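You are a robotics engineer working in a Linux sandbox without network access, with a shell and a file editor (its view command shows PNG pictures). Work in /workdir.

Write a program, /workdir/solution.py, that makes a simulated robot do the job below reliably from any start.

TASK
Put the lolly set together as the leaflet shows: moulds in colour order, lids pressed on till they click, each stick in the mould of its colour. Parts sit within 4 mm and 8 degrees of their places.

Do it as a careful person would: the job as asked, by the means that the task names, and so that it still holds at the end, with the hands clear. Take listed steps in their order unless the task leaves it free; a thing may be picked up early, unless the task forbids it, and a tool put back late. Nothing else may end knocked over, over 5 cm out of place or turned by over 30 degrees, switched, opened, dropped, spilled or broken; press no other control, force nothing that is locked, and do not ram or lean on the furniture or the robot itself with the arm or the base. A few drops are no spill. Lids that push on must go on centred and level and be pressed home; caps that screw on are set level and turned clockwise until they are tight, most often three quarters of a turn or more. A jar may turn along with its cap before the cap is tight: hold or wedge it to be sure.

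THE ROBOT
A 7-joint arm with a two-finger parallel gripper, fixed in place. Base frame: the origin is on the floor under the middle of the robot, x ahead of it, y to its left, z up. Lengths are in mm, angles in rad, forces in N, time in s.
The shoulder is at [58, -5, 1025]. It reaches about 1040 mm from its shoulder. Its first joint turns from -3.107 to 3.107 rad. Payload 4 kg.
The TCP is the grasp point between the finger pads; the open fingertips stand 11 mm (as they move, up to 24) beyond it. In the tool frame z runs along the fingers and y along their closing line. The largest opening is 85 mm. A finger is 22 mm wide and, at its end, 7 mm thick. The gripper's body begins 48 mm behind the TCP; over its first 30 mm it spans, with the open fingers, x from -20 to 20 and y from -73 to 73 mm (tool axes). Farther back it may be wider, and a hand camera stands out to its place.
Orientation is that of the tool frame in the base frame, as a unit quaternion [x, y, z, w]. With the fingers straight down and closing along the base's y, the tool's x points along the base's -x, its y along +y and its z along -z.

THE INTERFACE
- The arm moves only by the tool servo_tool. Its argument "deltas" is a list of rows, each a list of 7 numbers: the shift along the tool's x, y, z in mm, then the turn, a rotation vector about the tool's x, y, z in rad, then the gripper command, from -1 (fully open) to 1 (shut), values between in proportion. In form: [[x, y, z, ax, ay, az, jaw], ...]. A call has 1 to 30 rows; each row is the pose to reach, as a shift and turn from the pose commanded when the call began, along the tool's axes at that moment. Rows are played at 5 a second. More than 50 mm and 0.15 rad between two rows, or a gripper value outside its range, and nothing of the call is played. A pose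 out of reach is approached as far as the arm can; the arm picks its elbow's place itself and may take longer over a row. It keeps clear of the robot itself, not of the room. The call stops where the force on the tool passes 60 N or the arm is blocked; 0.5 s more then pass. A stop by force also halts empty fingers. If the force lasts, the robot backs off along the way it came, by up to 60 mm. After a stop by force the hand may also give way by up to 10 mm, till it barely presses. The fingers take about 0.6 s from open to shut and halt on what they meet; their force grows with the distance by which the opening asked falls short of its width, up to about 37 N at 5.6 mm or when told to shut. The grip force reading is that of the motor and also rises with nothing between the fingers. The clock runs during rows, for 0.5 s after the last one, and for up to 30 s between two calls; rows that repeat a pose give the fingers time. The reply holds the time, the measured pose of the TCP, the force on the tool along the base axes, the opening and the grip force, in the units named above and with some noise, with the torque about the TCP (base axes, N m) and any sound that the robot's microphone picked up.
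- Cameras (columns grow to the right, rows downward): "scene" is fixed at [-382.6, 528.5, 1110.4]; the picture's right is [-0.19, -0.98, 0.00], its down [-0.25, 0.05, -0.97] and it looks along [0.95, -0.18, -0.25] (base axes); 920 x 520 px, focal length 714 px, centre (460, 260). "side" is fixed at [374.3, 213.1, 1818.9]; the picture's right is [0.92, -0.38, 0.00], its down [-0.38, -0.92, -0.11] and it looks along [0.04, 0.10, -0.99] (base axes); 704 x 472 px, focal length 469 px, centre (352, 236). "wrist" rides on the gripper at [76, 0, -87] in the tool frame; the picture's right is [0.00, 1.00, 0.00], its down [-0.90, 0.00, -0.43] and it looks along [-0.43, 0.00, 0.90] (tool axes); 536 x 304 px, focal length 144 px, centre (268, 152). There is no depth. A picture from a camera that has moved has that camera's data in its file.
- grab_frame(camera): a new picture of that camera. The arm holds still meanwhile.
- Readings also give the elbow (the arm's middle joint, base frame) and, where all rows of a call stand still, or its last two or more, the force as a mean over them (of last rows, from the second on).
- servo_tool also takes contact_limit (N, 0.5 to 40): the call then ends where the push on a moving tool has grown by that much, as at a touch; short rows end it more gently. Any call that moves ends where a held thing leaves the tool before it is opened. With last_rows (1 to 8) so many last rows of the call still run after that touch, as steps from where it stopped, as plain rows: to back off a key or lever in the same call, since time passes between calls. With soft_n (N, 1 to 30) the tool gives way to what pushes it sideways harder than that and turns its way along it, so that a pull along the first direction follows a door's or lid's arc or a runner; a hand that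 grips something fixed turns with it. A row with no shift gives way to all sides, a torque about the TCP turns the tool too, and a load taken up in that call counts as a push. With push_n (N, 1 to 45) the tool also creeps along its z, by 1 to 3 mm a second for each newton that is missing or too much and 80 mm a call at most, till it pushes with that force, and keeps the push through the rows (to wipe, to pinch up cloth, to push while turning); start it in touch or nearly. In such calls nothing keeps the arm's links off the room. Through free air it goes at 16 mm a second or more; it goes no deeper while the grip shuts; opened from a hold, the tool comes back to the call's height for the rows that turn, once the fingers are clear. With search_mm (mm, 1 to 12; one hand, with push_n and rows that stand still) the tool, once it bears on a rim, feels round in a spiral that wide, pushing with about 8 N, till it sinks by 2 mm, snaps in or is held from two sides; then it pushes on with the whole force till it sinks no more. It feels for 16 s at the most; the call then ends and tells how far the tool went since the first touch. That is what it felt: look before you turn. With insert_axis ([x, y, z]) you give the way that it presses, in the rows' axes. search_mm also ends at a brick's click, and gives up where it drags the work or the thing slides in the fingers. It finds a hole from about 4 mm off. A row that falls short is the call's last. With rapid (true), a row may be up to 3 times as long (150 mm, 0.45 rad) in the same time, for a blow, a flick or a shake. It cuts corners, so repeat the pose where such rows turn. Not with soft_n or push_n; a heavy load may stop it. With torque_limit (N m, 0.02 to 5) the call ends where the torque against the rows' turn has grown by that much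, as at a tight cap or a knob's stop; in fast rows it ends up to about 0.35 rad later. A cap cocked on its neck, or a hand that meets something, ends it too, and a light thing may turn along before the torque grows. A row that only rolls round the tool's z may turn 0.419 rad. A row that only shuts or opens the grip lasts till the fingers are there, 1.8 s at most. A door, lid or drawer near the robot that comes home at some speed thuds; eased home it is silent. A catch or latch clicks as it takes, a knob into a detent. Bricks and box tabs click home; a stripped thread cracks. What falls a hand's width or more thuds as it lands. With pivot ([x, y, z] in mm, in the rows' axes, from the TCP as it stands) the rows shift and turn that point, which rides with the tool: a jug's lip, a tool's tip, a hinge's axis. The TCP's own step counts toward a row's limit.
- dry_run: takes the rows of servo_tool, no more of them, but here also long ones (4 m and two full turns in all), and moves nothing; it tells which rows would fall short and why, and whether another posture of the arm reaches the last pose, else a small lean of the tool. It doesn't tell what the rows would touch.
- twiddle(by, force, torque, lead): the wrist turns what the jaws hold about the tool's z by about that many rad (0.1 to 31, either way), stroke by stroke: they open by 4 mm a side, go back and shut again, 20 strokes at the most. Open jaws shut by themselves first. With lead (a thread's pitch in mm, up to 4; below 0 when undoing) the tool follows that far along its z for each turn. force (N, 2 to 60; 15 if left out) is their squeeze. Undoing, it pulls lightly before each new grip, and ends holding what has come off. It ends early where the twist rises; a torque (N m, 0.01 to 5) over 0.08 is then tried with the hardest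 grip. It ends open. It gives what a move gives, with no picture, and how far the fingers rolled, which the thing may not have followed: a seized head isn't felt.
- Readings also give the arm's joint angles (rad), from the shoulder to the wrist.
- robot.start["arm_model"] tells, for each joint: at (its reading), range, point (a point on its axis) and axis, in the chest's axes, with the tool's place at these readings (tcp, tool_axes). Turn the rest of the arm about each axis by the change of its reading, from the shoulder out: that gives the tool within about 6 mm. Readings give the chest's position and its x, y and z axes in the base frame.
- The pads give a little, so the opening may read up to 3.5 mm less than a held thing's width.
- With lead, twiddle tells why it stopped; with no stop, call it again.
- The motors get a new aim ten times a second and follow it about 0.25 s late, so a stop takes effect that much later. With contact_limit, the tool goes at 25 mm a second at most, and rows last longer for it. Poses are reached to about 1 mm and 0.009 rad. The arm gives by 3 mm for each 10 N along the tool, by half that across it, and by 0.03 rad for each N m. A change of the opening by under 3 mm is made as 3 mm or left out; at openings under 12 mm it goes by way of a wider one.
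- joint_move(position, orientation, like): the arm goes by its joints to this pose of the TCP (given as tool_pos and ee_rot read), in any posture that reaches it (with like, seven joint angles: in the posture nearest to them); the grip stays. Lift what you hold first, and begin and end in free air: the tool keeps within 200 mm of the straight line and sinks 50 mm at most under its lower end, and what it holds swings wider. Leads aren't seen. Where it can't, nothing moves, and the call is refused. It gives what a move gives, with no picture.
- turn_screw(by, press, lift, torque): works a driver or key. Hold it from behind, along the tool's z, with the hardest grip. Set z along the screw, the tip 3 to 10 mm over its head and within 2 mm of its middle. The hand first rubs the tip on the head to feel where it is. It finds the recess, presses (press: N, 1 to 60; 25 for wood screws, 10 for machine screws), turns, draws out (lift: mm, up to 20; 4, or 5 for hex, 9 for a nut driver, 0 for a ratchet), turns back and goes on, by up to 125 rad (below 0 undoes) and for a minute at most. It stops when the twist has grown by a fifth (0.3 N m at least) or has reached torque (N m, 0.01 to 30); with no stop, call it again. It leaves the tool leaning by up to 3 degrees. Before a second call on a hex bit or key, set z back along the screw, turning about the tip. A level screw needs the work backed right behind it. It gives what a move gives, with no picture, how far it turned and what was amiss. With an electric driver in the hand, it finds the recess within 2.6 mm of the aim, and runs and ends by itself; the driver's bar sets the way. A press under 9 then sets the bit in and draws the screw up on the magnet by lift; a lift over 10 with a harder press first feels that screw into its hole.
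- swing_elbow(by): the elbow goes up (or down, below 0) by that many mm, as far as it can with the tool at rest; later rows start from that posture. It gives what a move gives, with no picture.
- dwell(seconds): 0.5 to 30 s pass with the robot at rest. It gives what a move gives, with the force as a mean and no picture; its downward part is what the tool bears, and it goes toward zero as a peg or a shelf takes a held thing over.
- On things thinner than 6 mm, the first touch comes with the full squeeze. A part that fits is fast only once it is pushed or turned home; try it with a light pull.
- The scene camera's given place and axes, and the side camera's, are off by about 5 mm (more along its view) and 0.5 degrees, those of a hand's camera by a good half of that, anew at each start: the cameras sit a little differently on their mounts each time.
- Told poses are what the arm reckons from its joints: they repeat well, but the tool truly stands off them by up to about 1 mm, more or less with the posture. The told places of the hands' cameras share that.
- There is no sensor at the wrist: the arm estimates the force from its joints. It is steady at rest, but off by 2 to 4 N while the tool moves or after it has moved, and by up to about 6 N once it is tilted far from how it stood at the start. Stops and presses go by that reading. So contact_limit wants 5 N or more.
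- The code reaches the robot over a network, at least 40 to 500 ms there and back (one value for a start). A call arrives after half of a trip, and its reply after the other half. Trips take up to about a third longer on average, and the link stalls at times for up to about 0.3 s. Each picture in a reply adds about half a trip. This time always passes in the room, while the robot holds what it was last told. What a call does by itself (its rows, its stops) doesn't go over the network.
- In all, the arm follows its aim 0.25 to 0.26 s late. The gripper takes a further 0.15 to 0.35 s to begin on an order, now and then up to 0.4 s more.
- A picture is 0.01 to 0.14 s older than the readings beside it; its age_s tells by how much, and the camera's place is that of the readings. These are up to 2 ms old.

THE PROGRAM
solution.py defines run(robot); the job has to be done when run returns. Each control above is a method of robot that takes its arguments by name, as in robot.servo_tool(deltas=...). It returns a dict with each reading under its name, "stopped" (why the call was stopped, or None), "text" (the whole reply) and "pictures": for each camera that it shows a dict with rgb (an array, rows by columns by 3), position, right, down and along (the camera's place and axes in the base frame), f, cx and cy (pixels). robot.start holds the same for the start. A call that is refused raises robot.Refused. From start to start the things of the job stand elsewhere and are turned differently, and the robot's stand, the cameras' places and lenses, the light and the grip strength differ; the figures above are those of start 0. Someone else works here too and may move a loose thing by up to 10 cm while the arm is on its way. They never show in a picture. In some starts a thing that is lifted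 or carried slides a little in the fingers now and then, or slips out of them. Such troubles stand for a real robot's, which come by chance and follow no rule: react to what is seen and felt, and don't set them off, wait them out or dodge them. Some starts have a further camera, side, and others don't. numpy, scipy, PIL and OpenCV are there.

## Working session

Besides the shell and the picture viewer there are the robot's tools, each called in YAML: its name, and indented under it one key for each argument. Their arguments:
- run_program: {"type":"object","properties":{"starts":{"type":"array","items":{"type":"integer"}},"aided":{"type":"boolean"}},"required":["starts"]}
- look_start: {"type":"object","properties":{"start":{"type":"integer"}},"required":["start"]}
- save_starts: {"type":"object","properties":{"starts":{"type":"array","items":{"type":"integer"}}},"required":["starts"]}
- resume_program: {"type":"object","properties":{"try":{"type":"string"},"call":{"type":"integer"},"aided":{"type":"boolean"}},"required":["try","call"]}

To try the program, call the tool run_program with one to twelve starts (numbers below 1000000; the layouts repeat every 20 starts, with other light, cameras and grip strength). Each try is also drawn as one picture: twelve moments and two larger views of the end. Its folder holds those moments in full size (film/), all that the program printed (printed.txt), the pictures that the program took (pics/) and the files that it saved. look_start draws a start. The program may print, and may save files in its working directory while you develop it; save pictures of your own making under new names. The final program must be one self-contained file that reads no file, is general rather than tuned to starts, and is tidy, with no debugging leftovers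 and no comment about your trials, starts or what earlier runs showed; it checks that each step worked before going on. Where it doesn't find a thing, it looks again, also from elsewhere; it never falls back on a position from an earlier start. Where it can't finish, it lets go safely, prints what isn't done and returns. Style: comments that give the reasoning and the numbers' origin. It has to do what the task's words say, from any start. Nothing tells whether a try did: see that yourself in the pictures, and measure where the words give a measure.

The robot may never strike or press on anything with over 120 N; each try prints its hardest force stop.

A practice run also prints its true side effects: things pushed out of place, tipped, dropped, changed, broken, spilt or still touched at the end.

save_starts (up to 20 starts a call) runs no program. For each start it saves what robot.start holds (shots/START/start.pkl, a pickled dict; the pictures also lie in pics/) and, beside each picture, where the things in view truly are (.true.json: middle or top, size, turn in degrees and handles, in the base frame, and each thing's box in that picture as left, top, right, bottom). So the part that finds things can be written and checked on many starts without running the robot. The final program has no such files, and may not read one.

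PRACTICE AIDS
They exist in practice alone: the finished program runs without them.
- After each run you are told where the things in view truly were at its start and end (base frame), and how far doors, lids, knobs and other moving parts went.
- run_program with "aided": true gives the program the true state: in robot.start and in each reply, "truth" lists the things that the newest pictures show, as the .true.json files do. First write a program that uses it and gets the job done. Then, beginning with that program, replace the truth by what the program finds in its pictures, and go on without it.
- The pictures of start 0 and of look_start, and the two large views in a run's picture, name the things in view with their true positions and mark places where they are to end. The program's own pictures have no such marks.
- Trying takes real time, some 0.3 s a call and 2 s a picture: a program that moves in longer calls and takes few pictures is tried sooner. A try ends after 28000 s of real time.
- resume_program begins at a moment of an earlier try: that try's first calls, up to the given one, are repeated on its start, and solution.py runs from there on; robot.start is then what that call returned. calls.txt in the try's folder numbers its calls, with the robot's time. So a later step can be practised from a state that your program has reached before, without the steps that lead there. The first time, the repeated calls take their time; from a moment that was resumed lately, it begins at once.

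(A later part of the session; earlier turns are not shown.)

```bash
cd /workdir; ls; wc -l src/*.py; cat src/g_plan.py
```

```text
cal.pkl
cl.py
crop.py
crp.py
dev.py
dev_tail.py
drop2.txt
dumps
ed.py
ex1.py
ex2.py
ex3.py
ex4.py
ex5.py
ex6.py
ex7.py
ex8.py
g_plan_rake.bak
lg.py
lib0.py
mk_stress.py
or.pkl
pic.py
pics
replay.py
res.py
runs
scenes
scenes2
sheet.py
shots
side.pkl
sol014.py
solution.py
src
src_018
src_027
start0
stress_tail.py
summ.py
t1.py
t2.py
t3.py
t_ab.py
t_all.py
t_at.py
t_cal.py
t_cal2.py
t_cal3.py
t_cal4.py
t_click.py
t_col.py
t_ct.py
t_d.py
t_dim.py
t_dim2.py
t_dim3.py
t_dim4.py
t_drop.py
t_dump.py
t_find.py
t_fl.py
t_hm.py
t_ih.py
t_j.py
t_lid.py
t_mast.py
t_moved.py
t_or.py
t_ortho.py
t_p2.py
t_p3.py
t_plan.py
t_rim.py
t_rm.py
t_s2.py
t_s3.py
t_s4.py
t_side.py
t_sl.py
t_starts.py
t_state.py
t_stops.py
t_survey.py
t_tab.py
t_tab2.py
t_ud.py
t_x.py
v
    91 src/a_geom.py
   156 src/b_shapes.py
   203 src/c_vision.py
   228 src/d_arm.py
   296 src/e_find.py
   463 src/f_scene.py
   466 src/g_plan.py
   452 src/h_job.py
  2355 total


# ----------------------------------------------------------------------------
# Choosing grips, places and ways
# ----------------------------------------------------------------------------

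# How each kind of part is handled.
#   seat      height of its middle over the rack's middle, once it is home
#   entry     how far above that it first meets the hole, mould or slot
#   lean      the most that the hand may lean there; lids need a straight push
#   axis      the better closing line: 0 across its thin way, 1 across its wide way
#   points    (height on its axis, reach of the fingertips beyond that) of the grips
#   rests     turns about its x and y in which it lies or stands by itself
Kind = namedtuple("Kind", "seat entry lean axis points rests")
KINDS = {
    MOULD: Kind(23.0, 55.0, 1.1, 1, [*product((33, 25), (10, 6, 2, -2)), *product((0, -25), (5, 1))],
                [(0, 0), (0, 1.53), (1.53, 0), (0, np.pi)]),
    LID: Kind(67.3, 7.5, 0.5, 1, [(0, depth) for depth in (4.5, 3, 1.5, 0, -1.5)],
              [(0, 0), (0, np.pi / 2), (0, np.pi)]),
    STICK: Kind(66.0, 60.0, 0.95, 0, [(36, 10), *product((40, 28), (3, 0, -3)), *product((16, -12, -32), [3])],
                [(0, np.pi / 2)]),
}
HOVER = 14.0  # a part waits this far above its entry
CLEAR = 45.0  # this far up the hand is clear of a part, and a part of the 30 mm deep block
OVERHEAD = 140.0  # at this height over the table the fingertips clear all loose parts

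# A place to put a part. `index` is the hole of the rack, or None for a rest on the way.
Target = namedtuple("Target", "pose entry index worth")
Move = namedtuple("Move", "score part grip opening target release")
Push = namedtuple("Push", "score part start end stroke")


@lru_cache(maxsize=None)
def section(shape, axis):
    """Points about 2 mm apart on the plane between the pads, and the thickness at each.
    What is under 6 mm thick is left out: the opening would not tell it from an empty hand."""
    rows = []
    for body in shape.solids:
        spans = [np.linspace(low, high, 2 * int((high - low) / 2 + 0.7) + 1)[1::2] for low, high in zip(body.low, body.high)]
        spans[axis] = [0.0]
        points, faces = box(*spans), body.planes[body.planes[:, axis] > 0.1]
        thickness = -2 * ((points @ faces[:, :3].T + faces[:, 3]) / faces[:, axis]).max(1)
        rows.append(np.c_[points, thickness][(body.distance(points) < 0) & (thickness > 6)])
    return np.vstack(rows)[:, :3], np.vstack(rows)[:, 3]


class Grip:
    """`hold` is the tool's pose in the part's frame; the pads close along the part's `axis`."""

    def __init__(self, shape, axis, hold):
        self.axis, self.hold = axis, hold
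        points, thickness = section(shape, axis)
        x, _, z = carry(inverse(hold), points).T
        tip = fingertip(thickness.max())
        under = (abs(x) < 10) & (z < tip) & (z > tip - 38)
        self.width = round(thickness[under].max() if under.any() else thickness.max())
        self.area = 4.0 * (under & (thickness > self.width - 5)).sum()


@lru_cache(maxsize=None)
def grips_of(shape):
    """Both closing lines, the camera on either side, the fingers from all round."""
    grips = []
    angles = np.radians([4, 9, 16, 24, 32, 38, 45, 52, 58, 74, 90, 106, 122, 129, 135, 142, 150, 165])
    for axis, side, angle, (height, depth) in product((0, 1), (1, -1), [0, np.pi, *angles, *-angles],
                                                      KINDS[shape].points):
        closing = np.eye(3)[axis]
        fingers = carry(turn(*closing * angle), -UP)
        hold = pose(np.array([np.cross(side * closing, fingers), side * closing, fingers]).T, height * UP)
        grips.append(Grip(shape, axis, hold @ shift(0, 0, depth - fingertip(section(shape, axis)[1].max()))))
    return [grip for grip in grips if grip.area >= 70]


def backed_off(tool, distance):
    """Out the way the open hand comes in: square to its closing line first, then straight up."""
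    way = UP - tool[2, 1] * tool[:3, 1]
    return raised(shift(*way / norm(way) * min(distance, 20)) @ tool, max(distance - 20, 0))


def touching(tool, point):
    """The tool shifted so that the lowest part of the shut fingertips is at the point."""
    tips = carry(tool, corners_of(hand_solids(0)[:4]))
    low = tips[:, 2].min()
    return shift(*point - np.r_[tips[tips[:, 2] < low + 1, :2].mean(0), low]) @ tool


def leaning_hands(pos, headings):
    leans = [(lean * np.cos(toward), lean * np.sin(toward), 0)
             for lean, toward in product((0.15, 0.3, 0.42, 0.52, 0.62), np.arange(36) * np.pi / 18)]
    return [hand_pose(pos, heading, lean) for heading, lean in product(headings, [(0, 0, 0)] + leans)]


def gap_to(cloud, tool, solids, most):
    """The least distance from bodies on the tool to the points, or `most` if it is more."""
    local = carry(inverse(tool), cloud)
    low, high = np.min([s.low for s in solids], 0), np.max([s.high for s in solids], 0)
    local = local[((local > low - most) & (local < high + most)).all(1)]
    for solid in solids:
        near = local[((local > solid.low - most) & (local < solid.high + most)).all(1)]
        if len(near):
            most = min(most, solid.distance(near).min())
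    return most


class Planner:
    def __init__(self, scene):
        self.scene, self.kin = scene, scene.kin
        self.failed = []  # (part, tool pose) of grips and approaches that went wrong
        self.aside = []  # parts that are thought away, to see whether moving them would help

    @contextmanager
    def trying(self, part, tool):
        """Notes that pose of the tool as failed if there is Trouble."""
        try:
            yield
        except Trouble:
            self.failed.append((part, tool))
            raise

    def cloud(self, *skip):
        """Points on everything that the hand could hit; mats count as floor."""
        return np.vstack([carry(thing.pose, thing.shape.skin)
                          for thing in self.scene.things(*skip, *self.aside) if thing.shape is not MAT])

    def off_floor(self, tool, hand):
        """The fingertips may come within 2 mm of it; the hand's body is known less well."""
        return all(self.scene.floor_gap(carry(tool, corners_of(solids))).min() > least
                   for solids, least in ((hand[:4], 2), (hand[4:], 12)))

    def room(self, tool, grip, cloud):
        """(clearance, opening) for the hand to come or go at this pose. The cloud includes
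        the part itself, so that a wide opening wins wherever the neighbours allow it."""
        cloud = cloud[norm(cloud - tool[:3, 3], axis=1) < 380]
        shut = hand_solids(grip.width)
        if not self.off_floor(tool, shut):
            return -1, None
        # A hand that leans far brings its body down, whose shape is known only roughly.
        margin = 40 * max(np.arccos(-tool[2, 2].clip(-1, 1)) - 0.6, 0)
        best, limit = (-1, None), gap_to(cloud, tool, shut[4:], 8.0 + margin) - margin
        for spare in (18, 12, 8):
            gap, hand = limit, hand_solids(grip.width + spare)
            if min(gap, spare / 2) <= max(best[0], 2.5):
                break
            for distance in (0, 18, CLEAR):
                gap = gap_to(cloud, backed_off(tool, distance), hand, gap) if gap > 2.5 else gap
            if gap > max(best[0], 2.5) and self.off_floor(tool, hand):
                best = gap, grip.width + spare
        return best

    def comfort(self, part, tools, rise, most_lean):
        """A score for each tool pose that needs no look at the neighbours; -inf if the
        arm can't go there and straight up from there."""
        lean = np.arccos(np.clip(-tools[:, 2, 2], -1, 1))
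        able = self.kin.reaches(tools) & self.kin.reaches(raised(tools, rise))
        able &= (lean < most_lean) & (abs(tools[:, 2, 1]) < 0.6)
        slack, twist, _, roll = self.kin.posture(raised(tools, rise))
        score = -lean / most_lean - 0.05 * abs(roll) - 0.2 * twist - 0.02 * np.maximum(35 - slack, 0)
        # What has gone wrong once is avoided, and what has gone wrong twice is given up.
        failures = sum((abs(tools - tool) < [0.25, 0.25, 0.25, 25]).all((1, 2))
                       for other, tool in self.failed if other is part)
        return np.where(able & (failures < 2), score - 1.5 * failures, -np.inf)

    def best(self, places, targets, grip=None):
        """The best Move of one of the (part, pose) pairs to one of the targets, or None.
        With a grip, the part is in the hand already. It is the same either way round."""
        if not targets:
            return None
        targets = targets + [target._replace(pose=target.pose @ HALF_TURN) for target in targets]
        shape, held = places[0][0].shape, grip is not None
        kind, grips = KINDS[shape], [grip] if held else grips_of(shape)
        holds = np.array([g.hold for g in grips])
        firmness = np.array([1.5 * min(g.area / 280, 1) + 0.4 * (g.axis == kind.axis) for g in grips])
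        picks = np.array([np.zeros(1) if held else self.comfort(part, place @ holds, CLEAR, 1.45)
                          for part, place in places])
        puts = np.array([target.worth + self.comfort(places[0][0], target.pose @ holds, max(target.entry + HOVER, CLEAR),
                                                     1.5 if target.index is None else kind.lean) for target in targets])
        scores = picks[:, None] + puts + firmness

        @lru_cache(maxsize=None)
        def surroundings(p, t):
            part, place = places[p]
            return np.vstack([self.cloud(part), carry(place if t is None else targets[t].pose, shape.skin)])

        @lru_cache(maxsize=None)
        def room(p, t, g):
            place = places[p][1] if t is None else targets[t].pose
            return self.room(place @ holds[g], grips[g], surroundings(p, t))

        # Clearances are dear, and add 4 at the most: stop when that can't help the rest.
        best = None
        for flat in np.argsort(-scores, axis=None):
            p, t, g = np.unravel_index(flat, scores.shape)
            if scores[p, t, g] + 4 <= (best.score + 0.05 if best else -np.inf):
                break
            gap_in, opening = (8, None) if held else room(p, None, g)
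            gap_out, release = room(p, t, g) if gap_in > 0 else (-1, None)
            score = scores[p, t, g] + 0.3 * gap_in + 0.2 * gap_out
            if gap_out > 0 and (best is None or score > best.score):
                best = Move(score, places[p][0], grips[g], opening, targets[t], release)
        return best

    def vacant(self, part, place):
        return all(other.distance(place[:3, 3]) > 12 for other in self.scene.things(part) if other.shape is part.shape)

    def goals(self, part, index, worth=0.0):
        """A list with the part's place at that hole, or an empty one if another is there."""
        place = self.scene.seat(part.shape, index)
        return [Target(place, KINDS[part.shape].entry, index, worth)] if self.vacant(part, place) else []

    def parking(self, stick):
        """A stick can wait upright in any finished lid but its own, which is the leaflet's
        last step. Best is one away from the open moulds, whose own stick is not parked too."""
        scene, targets = self.scene, []
        for index, owner in enumerate(scene.sticks):
            if owner is not stick and scene.seated(LID, index):
                crowded = any(not scene.seated(LID, k) for k in (index - 1, index + 1) if 0 <= k < 5)
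                parked = owner.pose is not None and scene.over_rack(owner.pose[:3, 3])
                targets += self.goals(stick, index, -0.5 * crowded - 1.0 * parked)
        return targets

    def open_spots(self, part, ways):
        """Targets on the table for each (turn, lift, worth): at a few open spots which are
        level under all of the part. Far ones are for a hand that leans outward."""
        scene = self.scene
        spots = np.array([self.kin.around(scene.bearing + side, radius, scene.table + 4)
                          for side in np.arange(-1.0, 1.0, 0.025) for radius in range(400, 830, 12)])
        free, level = -scene.off_table(spots), np.inf
        for thing in scene.things(part):
            outside = (abs(carry(inverse(thing.pose), spots)[:, :2]) - thing.shape.hull.high[:2]).max(1)
            if thing.shape is MAT:
                level = np.minimum(level, abs(outside))
            else:
                free = np.minimum(free, outside if thing.shape in (RACK, HOLDER) else thing.distance(spots))
        radii = norm(spots[:, :2] - self.kin.shoulder[:2], axis=1)
        targets = []
        for way, lift, value in ways:
            corners = carry(way, part.shape.corners)
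            foot = norm(corners[:, :2], axis=1).max()
            merit = np.where(np.minimum(free - 10, level - 3) > foot, np.minimum(free, 110), -np.inf)
            for radius in (560, 740, 560, 740):
                if np.isfinite(merit.max()):
                    spot = spots[np.argmax(merit - 0.2 * abs(radii - radius))]
                    merit[norm(spots - spot, axis=1) < 100] = -np.inf
                    height = scene.table + 8 * (self.scene.floor_gap(spot) < 0) - corners[:, 2].min() + lift
                    yaws = self.kin.bearing(spot) + np.arange(6 if abs(way[2, 2]) > 0.99 else 12) * np.pi / 6
                    targets += [Target(flat_pose(*spot[:2], height, yaw) @ way, 8.0, None, value) for yaw in yaws]
        return targets

    def tips(self, part, grip):
        """For a held part that can't be brought into any of its rests: it is let go as
        flat and as low as the hand can get it, and tips over the last bit by itself."""
        ways = [turn(*np.eye(3)[grip.axis] * angle) for angle in np.arange(13) * np.pi / 12]
        return self.open_spots(part, [(way, lift, (carry(way, part.shape.corners)[:, 2].min() - 2 * lift) / 8)
                                      for way, lift in product(ways, (0, 10))])

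    def rests(self, part):
        """Places to put a part down and take it anew; for a stick also the block's empty slots."""
        scene = self.scene
        ways = [turn(*tilt, 0) for tilt in KINDS[part.shape].rests]
        if part.shape is not STICK:  # these gain nothing by being turned farther from upright
            ways = [way for way in ways if way[2, 2] > part.pose[2, 2] - 0.5]
        targets = self.open_spots(part, [(way, 0, 0) for way in ways])
        if part.shape is STICK:
            targets += [Target(slot, 30.0, None, 0.0) for slot in scene.slots
                        if all(other.distance(slot[:3, 3]) > 15 for other in scene.things() if other.shape in KINDS)]
        return targets

    def can_take(self, part, place):
        return self.best([(part, place)], [Target(place, 0.0, None, 0.0)])

    def short_of(self, part, rests):
        """Where the hand can't lean far enough, a lid may be let go 15 degrees short of its
        rest, and tips the last bit by itself: even on edge it stands up to 25 degrees."""
        targets = []
        for rest, angle in product(rests, (0.26, -0.26) if part.shape is LID else ()):
            tipped = rest.pose @ turn(0, angle, 0)
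            lift = carry(rest.pose, LID.corners)[:, 2].min() - carry(tipped, LID.corners)[:, 2].min()
            targets.append(rest._replace(pose=raised(tipped, lift), worth=rest.worth - 1.5))
        return targets

    def detour(self, part, goals, grip=None):
        """The first Move of a chain of rests that ends at one of the goals: a part that lies
        the wrong way is turned and stood up step by step. A short chain is preferred,
        unless its grips are strained (a score under 3)."""
        if not grip and not self.can_take(part, part.pose):
            return None
        rests = left = self.rests(part)
        moves = []
        while goals and not any(move.score > 3 for move in moves) and len(moves) < 2:
            onward = [self.best([(part, rest.pose)], goals) for rest in left]
            leading = [rest._replace(worth=move.score - 5) for rest, move in zip(left, onward) if move]
            left = [rest for rest, move in zip(left, onward) if not move]
            if not leading:
                break
            leading.sort(key=lambda rest: -rest.worth)
            short = self.short_of(part, leading[:30])
            moves += filter(None, [self.best([(part, part.pose)], leading + short, grip)])
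            goals = leading[:30] + short
        return max(moves, key=first, default=None) or (grip and self.best([(part, None)], rests, grip))

    def clearing(self, part, urgent):
        """For a part that is hemmed in, as behind the row of sticks: a Move that takes its
        nearest neighbour away, if that makes for a clearly better grip. Unless it is
        urgent, only sticks are moved, and only to where they can stay upright."""
        def apart(thing):
            return norm((thing.pose - part.pose)[:2, 3])

        near = sorted((other for other in self.scene.things(part) if other.shape in KINDS and other.hole is None
                       and apart(other) < 140 and (urgent or other.shape is STICK)), key=apart)
        now = self.can_take(part, part.pose)
        self.aside = near
        freed = self.can_take(part, part.pose)
        self.aside = []
        if not freed or (now and freed.score < now.score + (0.5 if urgent else 1.6)):
            return None
        for other in near:
            for targets in (self.parking(other) if other.shape is STICK else [], self.rests(other) if urgent else []):
                move = self.best([(other, other.pose)], [target for target in targets if apart(target) > 140])
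                if move:
                    return move
        return None

    def righting(self, lid):
        """The Move that stands a leaning mould upright by its lid or, where the stick in it
        is in the way of that, the Move that puts the stick aside."""
        def upright():
            return self.best([(lid, lid.pose)], [Target(self.scene.seat(LID, lid.hole), 0.0, lid.hole, 0.0)])

        move = upright()
        for stick in self.scene.things() if not move else ():
            if stick.shape is STICK and norm((stick.pose - lid.pose)[:3, 3]) < 8:
                self.aside = [stick]
                helps = upright()
                self.aside = []
                move = helps and self.best([(stick, stick.pose)], self.rests(stick))
        return move

    def presser(self, lid):
        """The best tool pose with the shut fingertips on the middle of a lid, or None."""
        top = carry(lid.pose, LID.hull.high * UP)
        tools = np.array([touching(tool, top) for tool in leaning_hands(top, np.arange(8) * np.pi / 4)])
        scores, cloud = self.comfort(lid, tools, 25, 0.5), self.cloud(lid)
        return next((tools[k] for k in np.argsort(-scores)
                     if np.isfinite(scores[k]) and gap_to(cloud, tools[k], hand_solids(0), 6.0) > 5), None)

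    def pushing(self, part):
        """For a flat part that no grip reaches, as beside the rack: the best Push that
        brings it within reach, or None. It is pushed from the side, since any weight on
        it would take the loose mat along."""
        scene, others = self.scene, [thing for thing in self.scene.things(part) if thing.shape is not MAT]

        def footing(place):
            return np.array([self.scene.floor_gap(carry(place, points)).min() for points in (part.shape.skin, [(0, 0, 0)])])

        pushes = []
        for face in (side * axis for axis in part.pose[:3, :3].T if abs(axis[2]) < 0.5 for side in (1, -1)):
            face = face * [1, 1, 0] / norm(face[:2])
            hands = self.pushers(part, face)
            for veer in (0, 0.22, -0.22):  # a flat finger keeps the face square up to this angle
                left, good = hands, 0
                for length in range(15, 240, 15):
                    stroke = carry(turn(0, 0, veer), face) * length
                    place = shift(*stroke) @ part.pose
                    left = [(score, start, end) for score, start, end in left
                            if self.finger_room(part, shift(*stroke) @ end) > 3]
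                    if (not left or good > 2 or abs(footing(place) - footing(part.pose)).max() > 2.5
                            or scene.off_table(place[:3, 3]) > -35
                            or min(other.distance(carry(place, part.shape.skin)).min() for other in others) < 3):
                        break
                    # It may turn a little on the way, so it should end well inside a good stretch.
                    move = self.can_take(part, place)
                    good = good + 1 if move else 0
                    if move:
                        score, start, end = left[0]
                        score += move.score + 0.5 * good - length / 100 - 2 * abs(veer)
                        pushes.append(Push(score, part, start, shift(*stroke) @ end, stroke))
        return max(pushes, key=first, default=None)

    def finger_room(self, part, tool):
        """How far the shut hand is from all but the part, up to 12 mm; -1 if it can't be there."""
        if not np.isfinite(self.comfort(part, tool[None], 20, 1.0)[0]) or not self.off_floor(tool, hand_solids(0)):
            return -1
        return min(gap_to(self.cloud(part), raised(tool, up), hand_solids(0), 12.0) for up in (0, 25))

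    def pushers(self, part, face):
        """The best few (score, start, touch) of the shut hand, its fingertips 3 mm over
        the floor: where it comes down behind the part, and where it meets the part."""
        hand, own = hand_solids(0), carry(part.pose, part.shape.skin)
        middle = carry(part.pose, part.shape.solids[0].middle)
        behind = middle + face * (((own - middle) @ face).min() - 4)
        around = np.r_[behind[:2], self.scene.table + 4] + box(both(20), both(20), [0])
        behind[2] = self.scene.table + 3 + 8 * (self.scene.floor_gap(around).min() < 0)
        headings = np.arctan2(face[1], face[0]) + np.add.outer(np.arange(4) * np.pi / 2, (0, 0.15, -0.15)).ravel()
        tools = np.array([touching(tool, behind) for tool in leaning_hands(behind, headings)])
        askew = abs(tools[:, :3, :2].transpose(0, 2, 1) @ face).min(1)  # a flat side should meet the part
        scores = self.comfort(part, tools, 20, 1.0) - 2 * askew
        found = []
        for k, aside in product(np.argsort(-scores), (0, 5, -5)):
            if not np.isfinite(scores[k]) or len(found) >= 40:
                break
            start = shift(*np.cross(UP, face) * aside) @ tools[k]
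            if self.finger_room(part, start) > 3:
                for _ in range(20):
                    if gap_to(own, start, hand, 5.0) > 4:
                        break
                    start = shift(*-1.5 * face) @ start
                gap = self.finger_room(part, start)
                if gap > 3:
                    found.append((scores[k] + gap / 3 - abs(aside) / 10, start, shift(*5 * face) @ start))
        return sorted(found, key=first, reverse=True)[:8]

    def way_out(self, part, tool, solids):
        """The corners of a gripped part's way up. One that does not stand in a hole may have
        to be drawn aside first, as from under the rack's top plate, or along its own length."""
        height = CLEAR + 25 * self.scene.over_rack(part.pose[:3, 3])  # there it is up to 60 mm deep
        ways = [[backed_off(tool, 20), backed_off(tool, height)]]
        if part.shape is LID or tilt_of(part.pose) > 0.1:
            draws = [(length * np.cos(toward), length * np.sin(toward), 4)
                     for length, toward in product((10, 22, 40), np.arange(12) * np.pi / 6)]
            ways += [[raised(tool, 4), shift(*draw) @ tool, shift(*draw[:2], height) @ tool] for draw in draws]
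            if tilt_of(part.pose) < 0.6:
                ways.append([shift(*part.pose[:3, 2] * height) @ tool])
        cloud = self.cloud(part)

        def cost(way):
            steps = [step for a, b in zip([tool] + way, way) for step in between(a, b, 5)]
            if not all(self.kin.reaches(corner) for corner in way) and way is not ways[0]:
                return np.inf
            return sum((4 - gap_to(cloud, step, solids, 4.0)) ** 2 for step in steps) + len(steps) + 8 * (way is not ways[0])

        return ways[0] if cost(ways[0]) < 25 else min(ways, key=cost)

    def headroom(self, tool, hand, load, cloud, need):
        """The least height at which hand and load keep that far off everything. Under the
        load it is twice as much, since that may slide down in the fingers."""
        corners = corners_of(hand + load)
        for height in np.arange(tool[2, 3], self.scene.table + 400, 6 if load else 12):
            here = self.kin.within_reach(at_height(tool, height))
            if (self.scene.floor_gap(carry(here, corners)).min() >= need and gap_to(cloud, here, hand + load, 16.0) >= need
                    and (not load or gap_to(cloud, raised(here, -need), load, 16.0) >= need)):
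                return height
        raise Trouble("there is no free way")

    def route(self, arm, end, load):
        """Rows to `end` that keep the hand and its load 15 mm off everything; only close to
        the two ends may it be less. The empty hand stays above the height of a mould, in
        case one has been put in its way. A load goes low and away from the table's edge,
        so that it stays on the table if it should slip."""
        scene, start, cloud = self.scene, arm.aim, self.cloud()
        hand = hand_solids(round(arm.width))
        inward = np.array([np.cos(scene.bearing), np.sin(scene.bearing), 0])
        ways = []
        for bulge in (0, 50, 100) if load and norm((end - start)[:2, 3]) > 100 else (0,):
            stations, heights = arm.across(start, end, bulge * inward, 22.0 if load else 30.0), []
            for tool in stations[1:-1]:
                aside = min(norm((tool - p)[:2, 3]) + 100 * norm((tool - p)[:3, :3], 2) for p in (start, end))
                least = min(start[2, 3], end[2, 3]) - 15 if load else scene.table + OVERHEAD
                heights.append(self.headroom(at_height(tool, least), hand, load, cloud, min(15, 0.5 * aside - 1)))
            # Each stretch is as high as both its ends need, and short dips are not worth it.
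            heights = ndimage.maximum_filter1d([start[2, 3], *heights, end[2, 3]], 3)
            poses = arm.path(stations, ndimage.grey_closing(heights, 5))
            places = np.array([tool[:3, 3] for tool in poses])
            # What falls may bounce about half as far as it fell.
            risk = np.exp(scene.off_table(places) / (0.5 * abs(places[:, 2] - scene.table) + 5)) + 0.01
            ways.append((risk.sum(), poses))
        return min(ways, key=first)[1]
```

```bash
cd /workdir; cat src/h_job.py
```

```text
# ----------------------------------------------------------------------------
# The job
# ----------------------------------------------------------------------------

# Where to try next when a part meets the rim of its place (mm; across and along the rack's holes).
DITHER = ((0, 0), (0, 0), (0.7, 0), (-0.7, 0), (0, 0.8), (0, -0.8), (1.3, 0), (-1.3, 0), (0, 0))


def sits(found, place):
    """The task allows 4 mm and 8 degrees; the pictures take up some of that."""
    turned = norm(rotvec(inverse(facing(place, found)) @ found))
    return norm((found - place)[:3, 3]) < 3.5 and turned < 0.12 and tilt_of(found) < 0.09


def any_of(steps):
    return next(filter(None, steps), None)


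class Job:
    def __init__(self, robot):
        self.robot, self.arm = robot, Arm(robot)
        self.scene = Scene(robot, self.arm)
        self.planner = Planner(self.scene)
        self.grip, self.wish = None, None  # how the part in the hand is held, and where it is meant to go
        self.refusals = 0  # how many places would not take it
        self.above = {}  # by hole: a picture of the mould, taken while the hand was still empty
        self.surveys = 0
        self.searches = {shape: 0 for shape in KINDS}  # looks round for a part that could not be had
        self.rightings = [0] * 5  # by hole: how often its mould has been stood upright again
        self.fresh = False  # nothing has been touched since the last look round

    def travel(self, tool):
        if self.arm.flipped():
            self.withdraw()
        self.arm.raise_elbow()
        self.arm.fly(self.planner.route(self.arm, tool, self.scene.load()))

    def ease_along(self, corners):
        """Slowly at first, where the fingers are still among other things."""
        legs = zip([self.arm.aim] + corners, corners)
        self.arm.fly([step for a, b in legs for step in between(a, b, 20 if b is corners[-1] else 12)])

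    def open_to(self, width):
        """Sets the empty fingers up where they have room for it."""
        low = self.scene.table + OVERHEAD - self.arm.aim[2, 3]
        if low > 5:
            self.travel(self.scene.kin.within_reach(raised(self.arm.aim, low)))
        self.arm.set_jaw(width)

    def withdraw(self):
        """Straight up from wherever the hand is, and to the middle, high above everything."""
        arm, scene = self.arm, self.scene
        middle = scene.kin.stance(scene.kin.around(scene.bearing, 450, scene.table + 280), 0.3)

        def rise(height):
            arm.play(arm.path([arm.aim, scene.kin.within_reach(at_height(arm.aim, height))], [height] * 2))

        arm.play(between(arm.aim, backed_off(arm.aim, 20), 10))
        rise(middle[2, 3])
        if not arm.flipped():
            with suppress(Trouble):
                return arm.fly_high(middle, middle[2, 3])
        # A move by the joints may sink by 50 mm.
        rise(middle[2, 3] + 60)
        arm.unflip(raised(middle, 60))

    def approach(self, part, tool, opening):
        """Goes above that pose of the tool, and finds the part anew from close by."""
        scene = self.scene
        self.open_to(opening)
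        with self.planner.trying(part, tool):
            self.travel(backed_off(tool, CLEAR) if opening else raised(tool, 25))
        view, fresh, self.fresh = scene.look(), self.fresh, False
        if not fresh:
            scene.check(view, [part])
        fit = scene.confirm(part, [view], part.pose)
        if fit:
            part.pose = scene.settled(part, fit.pose)
            loose_lid = part.shape is LID and part.hole is None
            turned = right_side_up(part.pose, [view], bodies(scene.things(part))) if loose_lid else part.pose
            if turned is not part.pose:
                self.planner.failed.append((part, tool))
                part.pose = turned
                raise Trouble("the lid lies the other way up")
        elif scene.gone(part, [view]):
            if fresh:  # it has not been moved since, so it never was there
                self.planner.failed.append((part, tool))
                scene.ghosts.append(part.pose[:3, 3])
            scene.forget(part)
            raise Trouble(f"the {part.name} is not where it was")

    # --- taking a part

    def grasp(self, move):
        """Closes the fingers on the part; returns the pose that the tool was meant to have."""
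        arm, part, grip = self.arm, move.part, move.grip
        self.approach(part, part.pose @ grip.hold, move.opening)
        tool = part.pose @ grip.hold
        try:
            arm.line(backed_off(tool, 28), 12)
            arm.feel(backed_off(tool, 20), 5, 7)
            if arm.feel(tool, 5, 7):
                arm.line(raised(arm.at, 1.5))
                if norm((arm.at - tool)[:3, 3]) > 5:
                    raise Trouble(f"the fingers met something above the {part.name}")
            # Asking for 9 mm less gives the full squeeze, and tells an empty hand by its width.
            arm.set_jaw(grip.width - 9)
            if abs(arm.width - grip.width) > 4:
                arm.set_jaw(move.opening)
                raise Trouble(f"the fingers missed the {part.name}")
        except Trouble:
            self.planner.failed.append((part, tool))
            self.scene.forget(part)
            raise
        return tool

    def pick(self, move):
        arm, scene, part, grip = self.arm, self.scene, move.part, move.grip
        self.above = {move.target.index: self.view_from_above(move)}
        tool = self.grasp(move)
        # Closing has centred the part and squared it to the pads.
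        off = (inverse(arm.at) @ tool)[:3, 3] * [1, 0, 1]
        scene.held, self.grip, self.wish, part.hole = part, grip, move.target, None
        scene.in_hand = scene.as_taken = shift(*off) @ inverse(grip.hold)
        scene.swing = 0.04 if tilt_of(part.pose) > 0.01 else 0.02 if part.shape is STICK else 0.008
        self.refusals = 0
        self.ease_along(self.planner.way_out(part, arm.aim, hand_solids(grip.width) + scene.load()))
        scene.fit_in_hand(scene.look())

    def push(self, plan):
        """Shoves the part along with the side of the shut fingertips."""
        arm, scene, part = self.arm, self.scene, plan.part
        planned = part.pose
        self.approach(part, plan.start, 0)
        start, end = (shift(*(part.pose - planned)[:2, 3], 0) @ tool for tool in (plan.start, plan.end))
        self.planner.failed.append((part, start))  # if it has to be done again, then another way
        arm.line(raised(start, 18), 10)
        if arm.feel(start, 3, 6) and (arm.at - start)[2, 3] > 3:
            raise Trouble(f"the fingertips met something behind the {part.name}")
        arm.feel(end, 5, 7)
        LOG('pushed', part.name, plan.stroke, (arm.at - end)[:3, 3], arm.force)
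        part.pose = shift(*(plan.stroke + (arm.at - end)[:3, 3])[:2], 0) @ part.pose
        self.searches[part.shape] = 0
        free = shift(*-3 * plan.stroke / norm(plan.stroke)) @ arm.at
        arm.fly(between(arm.aim, free) + between(free, raised(free, 25), 10))
        fit = scene.fit_near(part, [scene.look()], part.pose, (6, 1, 0.02, 0.3), (8, 6, 4, 3, 2, 1.5))
        LOG('after push', part.name, 1, fit)
        part.pose = scene.settled(part, fit.pose) if fit.support > 0.55 else None
        if part.pose is None:
            raise Trouble(f"the {part.name} can't be seen where it was pushed")

    # --- putting it in its place

    def open_holes(self, part):
        """The holes at which the part could go home now."""
        below = {MOULD: None, LID: MOULD, STICK: LID}[part.shape]
        return [index for index in (range(5) if part.shape is LID else [part.label])
                if not self.scene.seated(part.shape, index) and (not below or self.scene.seated(below, index))]

    def destination(self):
        """Where the held part can go, the way it really sits in the hand: to the wished
        target if possible, else to another hole, else to a rest, else just on to the table."""
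        planner, part, wish = self.planner, self.scene.held, self.wish
        grip = Grip(part.shape, self.grip.axis, inverse(self.scene.in_hand))
        grip.width = self.grip.width
        goals = [goal for index in self.open_holes(part) for goal in planner.goals(part, index)]
        move = None
        if wish:
            wished = [wish] if wish.index is None else planner.goals(part, wish.index)
            move = planner.best([(part, None)], wished, grip) or planner.best([(part, None)], goals, grip)
        if not move and self.refusals < 2:
            move = planner.detour(part, goals, grip)
        move = move or planner.best([(part, None)], planner.tips(part, grip), grip)
        if not move:
            raise Trouble(f"there is no place for the {part.name}")
        return move

    def view_from_above(self, move):
        """For a lid, which has less than 1 mm of play: a picture with the camera straight
        over its mould, or nearly so. There an error in the height does not shift it."""
        scene, target = self.scene, move.target
        if move.part.shape is not LID or target.index is None:
            return []
        hover = raised(target.pose @ move.grip.hold, target.entry + HOVER + 8)
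        offset = np.r_[(target.pose - hover @ scene.mount)[:2, 3], 0]
        solids = hand_solids(round(self.arm.width)) + scene.load()
        for angle in (0, 0.6, -0.6, 1.2, -1.2):
            tool = shift(*carry(turn(0, 0, angle), offset)) @ hover
            if scene.kin.reaches(tool) and gap_to(self.planner.cloud(), tool, solids, 15.0) >= 14:
                self.travel(tool)
                return [scene.look()]
        return []

    def locate(self, target, views):
        """The target as these pictures show it: the rack's hole, the mould's rim or the lid's slot."""
        scene, shape = self.scene, self.scene.held.shape
        if target.index is None:
            return target.pose
        fit = scene.fit_rack(views[-1:], scene.rack.pose, (3, 2, 1.5))
        LOG('rack', '', len(views), fit)
        if fit.seen > 30 and fit.support < 0.3 and not self.fresh:
            raise Trouble("the rack has been moved")
        if fit.seen > 60 and fit.support > 0.3 and (shape is MOULD or norm(fit.x[:2]) > 3):
            scene.move_rack(shift(0, 0, -fit.x[2]) @ fit.pose)
            views = views[-1:]
        place = scene.seat(shape, target.index)
        if shape is not MOULD:
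            base = scene.seated(MOULD if shape is LID else LID, target.index)
            fit = scene.fit_near(base, views, base.pose, (1.5, 0.4, 0.015, 0.03), (3, 2, 1.5, 1.2))
            LOG('base', base.name, len(views), fit)
            if fit.support > 0.25:
                base.pose = fit.pose
            elif fit.seen > 20 and not self.fresh:
                raise Trouble(f"the {base.name} is not where it was")
            top = carry(base.pose, base.shape.hull.high * UP)
            place = flat_pose(*top[:2], place[2, 3], yaw_of(base.pose))
        return facing(place, target.pose)

    def insert(self):
        """Lowers the held part into its place. If it lands on the rim: up, look, try again."""
        arm, scene, part = self.arm, self.scene, self.scene.held
        for tries, dither in enumerate(DITHER):
            for _ in range(3):
                move = self.destination()
                self.wish = target = move.target
                views = self.above.pop(target.index, None) or self.view_from_above(move)
                with self.planner.trying(part, target.pose @ move.grip.hold):
                    self.travel(raised(target.pose @ move.grip.hold, target.entry + HOVER))
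                views.append(scene.look())
                if not scene.fit_in_hand(views[-1], doubtful=tries > 3):
                    break
            place = self.locate(target, views)
            if target.index is None and not self.fresh:
                scene.check(views[-1])
            self.fresh = False
            tool = place @ shift(*np.array(dither) * (1 if part.shape is LID else 2), 0) @ inverse(scene.in_hand)
            arm.line(raised(tool, target.entry + 6), 8)
            arm.feel(raised(tool, -1.5), 2.5 if part.shape is LID else 5, 6)
            left = (arm.at - tool)[2, 3]
            LOG('insert', part.name, dither, round(left, 1), arm.force, np.degrees(np.arccos(-tool[2, 2])).round())
            # A lid has to be on its mould; other parts sink the last bit by their own weight.
            if left < (3.5 if part.shape is LID and target.index is not None else max(15, target.entry / 2)):
                return move, place
            arm.line(raised(tool, target.entry + HOVER), 15)
        self.planner.failed.append((part, tool))
        self.wish, self.refusals = None, self.refusals + 1  # so it is put down and taken anew
        raise Trouble(f"the {part.name} does not go in")

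    def press(self, limits):
        """Presses down ever harder till the lid clicks, and takes the load off again."""
        arm, start = self.arm, self.arm.aim
        for limit in limits:
            if "snap" in arm.heard or (start - arm.at)[2, 3] > 9:
                break
            # The arm gives by about 0.8 mm for each newton.
            arm.feel(raised(start, -10 - limit), 2.5 if limit < 40 else 5, limit)
            LOG('press', limit, arm.force, (start - arm.at)[2, 3].round(1), arm.heard)
            arm.line(raised(start, (arm.at - start)[2, 3] + 0.5))
        return "snap" in arm.heard

    def press_with_fingertips(self, lid):
        """For a lid that is stiffer than the pads can hold, or that has dropped into its place."""
        arm, tool = self.arm, self.planner.presser(lid)
        if tool is None:
            raise Trouble("there is no room to press the lid")
        self.open_to(0)
        self.travel(raised(tool, 12))
        arm.heard = ""
        arm.feel(raised(tool, -4), 2.5, 6)
        lid.clicked = self.press((25, 40, 40))
        arm.line(raised(tool, 25), 12)

    def put(self):
        arm, scene, part = self.arm, self.scene, self.scene.held
        arm.heard = ""
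        move, place = self.insert()
        index = move.target.index
        if part.shape is LID and index is not None:
            part.clicked = self.press((14, 24))
        elif arm.force[2] > 3:
            arm.line(raised(arm.at, 0.3))
        arm.set_jaw(move.release)
        scene.held, part.pose = None, place
        self.ease_along([backed_off(arm.aim, distance) for distance in (20, CLEAR)])
        fit = scene.confirm(part, [scene.look()], place)
        if fit:
            part.pose = scene.settled(part, fit.pose)
        if not part.clicked and not (fit and (index is None or sits(fit.pose, place))):
            raise Trouble(f"the {part.name} does not sit as it should")
        if index in self.open_holes(part):
            self.count_home(part, index)

    def straighten(self, move):
        """A leaning mould is taken by its lid, lifted off the rack's floor and stood upright."""
        arm, scene, lid = self.arm, self.scene, move.part
        self.rightings[lid.hole] += 1
        self.grasp(move)
        seat = facing(move.target.pose, lid.pose)
        tool = seat @ move.grip.hold
        try:
            arm.feel(raised(arm.aim, 3), 3, 8)
            arm.feel(raised(tool, 3), 3, 8)
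            arm.feel(raised(tool, -1.5), 2.5, 6)
        finally:
            arm.set_jaw(move.release)
        scene.move_stack(lid, raised(seat, -1.3))
        self.ease_along([backed_off(arm.aim, distance) for distance in (20, CLEAR)])
        fit = scene.confirm(lid, [scene.look()], lid.pose)
        if not fit:
            raise Trouble("the mould that leaned does not stand as it should")
        scene.move_stack(lid, fit.pose)

    def count_home(self, part, index):
        part.pose[2, 3] = self.scene.seat(part.shape, index)[2, 3]
        if part.shape is LID:
            if not part.clicked:
                self.press_with_fingertips(part)
            part.pose[2, 3] -= 1.3  # the click's travel
        part.hole = index

    # --- the order of work

    def step_for(self, parts):
        """The next Move or Push for these parts of one kind, hole by hole; or None."""
        scene, planner = self.scene, self.planner
        astray = [part for part in parts if scene.over_rack(part.pose[:3, 3])]  # these are in the others' way
        for group, index in product((astray, parts), range(5)):
            ready = [part for part in group if index in self.open_holes(part)]
            goals = planner.goals(ready[0], index) if ready else []
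            if goals:
                move = (planner.best([(part, part.pose) for part in ready], goals)
                        or any_of(planner.detour(part, goals) for part in ready))
                if move:
                    # Free and firm grips score above 4.5. Sticks need not make way for one another.
                    cramped = move.score < 4.5 and move.part.shape is not STICK
                    return (cramped and planner.clearing(move.part, urgent=False)) or move
        return (any_of(planner.best([(part, part.pose)], planner.rests(part)) for part in astray)
                or any_of(planner.clearing(part, urgent=True) for part in parts)
                or any_of(planner.pushing(part) for part in parts
                          if np.ptp(part.corners()[:, 2]) < 32 and not planner.can_take(part, part.pose)))

    def next_step(self):
        """Moulds from red to blue, then lids, then sticks. A later step of the leaflet is
        begun early only if a part can't be had even after three more looks round."""
        scene = self.scene
        # With the pictures' error, 2.8 mm is near the 4 allowed.
        move = any_of(self.planner.righting(lid) for lid in scene.leaning(2.8) if self.rightings[lid.hole] < 3)
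        if move:
            return move
        for parts in (scene.moulds, scene.lids, scene.sticks):
            for part in parts:  # a part that has slipped just above its place may be in it
                for index in self.open_holes(part) if part.hole is None and part.pose is not None else ():
                    if sits(part.pose, scene.seat(part.shape, index)):
                        self.count_home(part, index)
            waiting = [part for part in parts if part.hole is None and self.open_holes(part)]
            step = self.step_for([part for part in waiting if part.pose is not None])
            if step:
                return step
            if waiting and self.searches[waiting[0].shape] < 3:
                self.searches[waiting[0].shape] += 1
                raise Trouble(f"the {waiting[0].name} can't be {'found' if waiting[0].pose is None else 'taken'}")
        return None

    def look_round(self):
        """Gets clear of whatever was touched, and finds everything anew."""
        arm, scene = self.arm, self.scene
        self.above = {}
        if scene.rim is None:
            scene.first_survey()
        else:
            self.feel_load()
            self.withdraw()
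            if scene.held:
                scene.fit_in_hand(scene.look())
            else:
                arm.set_jaw(85)
            self.surveys += 1
            scene.survey((0, 0.17, -0.17)[self.surveys % 3])
        self.fresh = True

    def feel_load(self):
        """Fingers that have lost their part shut by 9 mm more."""
        arm, scene = self.arm, self.scene
        arm.take(self.robot.dwell(seconds=1.0))
        if scene.held and abs(arm.width - self.grip.width) > 5:
            print(f"The {scene.held.name} has slipped out of the fingers.")
            scene.slipped, scene.slip_spot, scene.ghosts = scene.held, arm.at[:3, 3], []
            self.searches[scene.held.shape] = 0
            scene.held.pose, scene.held = None, None

    def work(self):
        """Ends when a fresh look round leaves nothing to do, or the arm keeps running into things."""
        unsure = True
        for _ in range(75):  # fifteen parts, and plenty of room for detours and mishaps
            if self.arm.bumps > 4:
                return
            try:
                if unsure:
                    self.look_round()
                    unsure = False
                step = None if self.scene.held else self.next_step()
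                if self.scene.held:
                    self.put()
                elif isinstance(step, Push):
                    self.push(step)
                elif step and step.part.shape is LID and step.part.hole is not None:
                    self.straighten(step)
                elif step:
                    self.pick(step)
                    self.put()
                elif self.fresh:
                    return
                else:
                    unsure = True
            except Exception as what:  # a Trouble, a refused call, or an odd picture that upset a fit
                print(f"Looking again: {what}.")
                LOG('trouble', what)
                unsure = True

    def let_go(self):
        """Sets down whatever is still held, and takes the hand clear."""
        arm, scene = self.arm, self.scene
        self.feel_load()
        if scene.held:
            self.wish = None
            try:
                self.put()
            except Trouble:
                if scene.held:  # down where it is, till it bears on something
                    arm.feel(raised(arm.aim, scene.table - arm.aim[2, 3]))
                    arm.set_jaw(self.grip.width + 10)
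        if scene.table is not None:
            self.withdraw()

    def report(self):
        left = [part.name for part in self.scene.parts() if part.hole is None]
        left += [f"click of the lid on the {COLOURS[lid.hole]} mould"
                 for lid in self.scene.lids if lid.hole is not None and not lid.clicked]
        left += [f"the {COLOURS[lid.hole]} mould leans" for lid in self.scene.leaning(3.5)]
        print(f"Not done: {', '.join(left)}." if left else "The lolly set is put together.")


def run(robot):
    job = Job(robot)
    job.work()
    try:
        job.let_go()
    except (Trouble, robot.Refused) as what:
        print(f"The hand could not be taken clear: {what}.")
    job.report()
```

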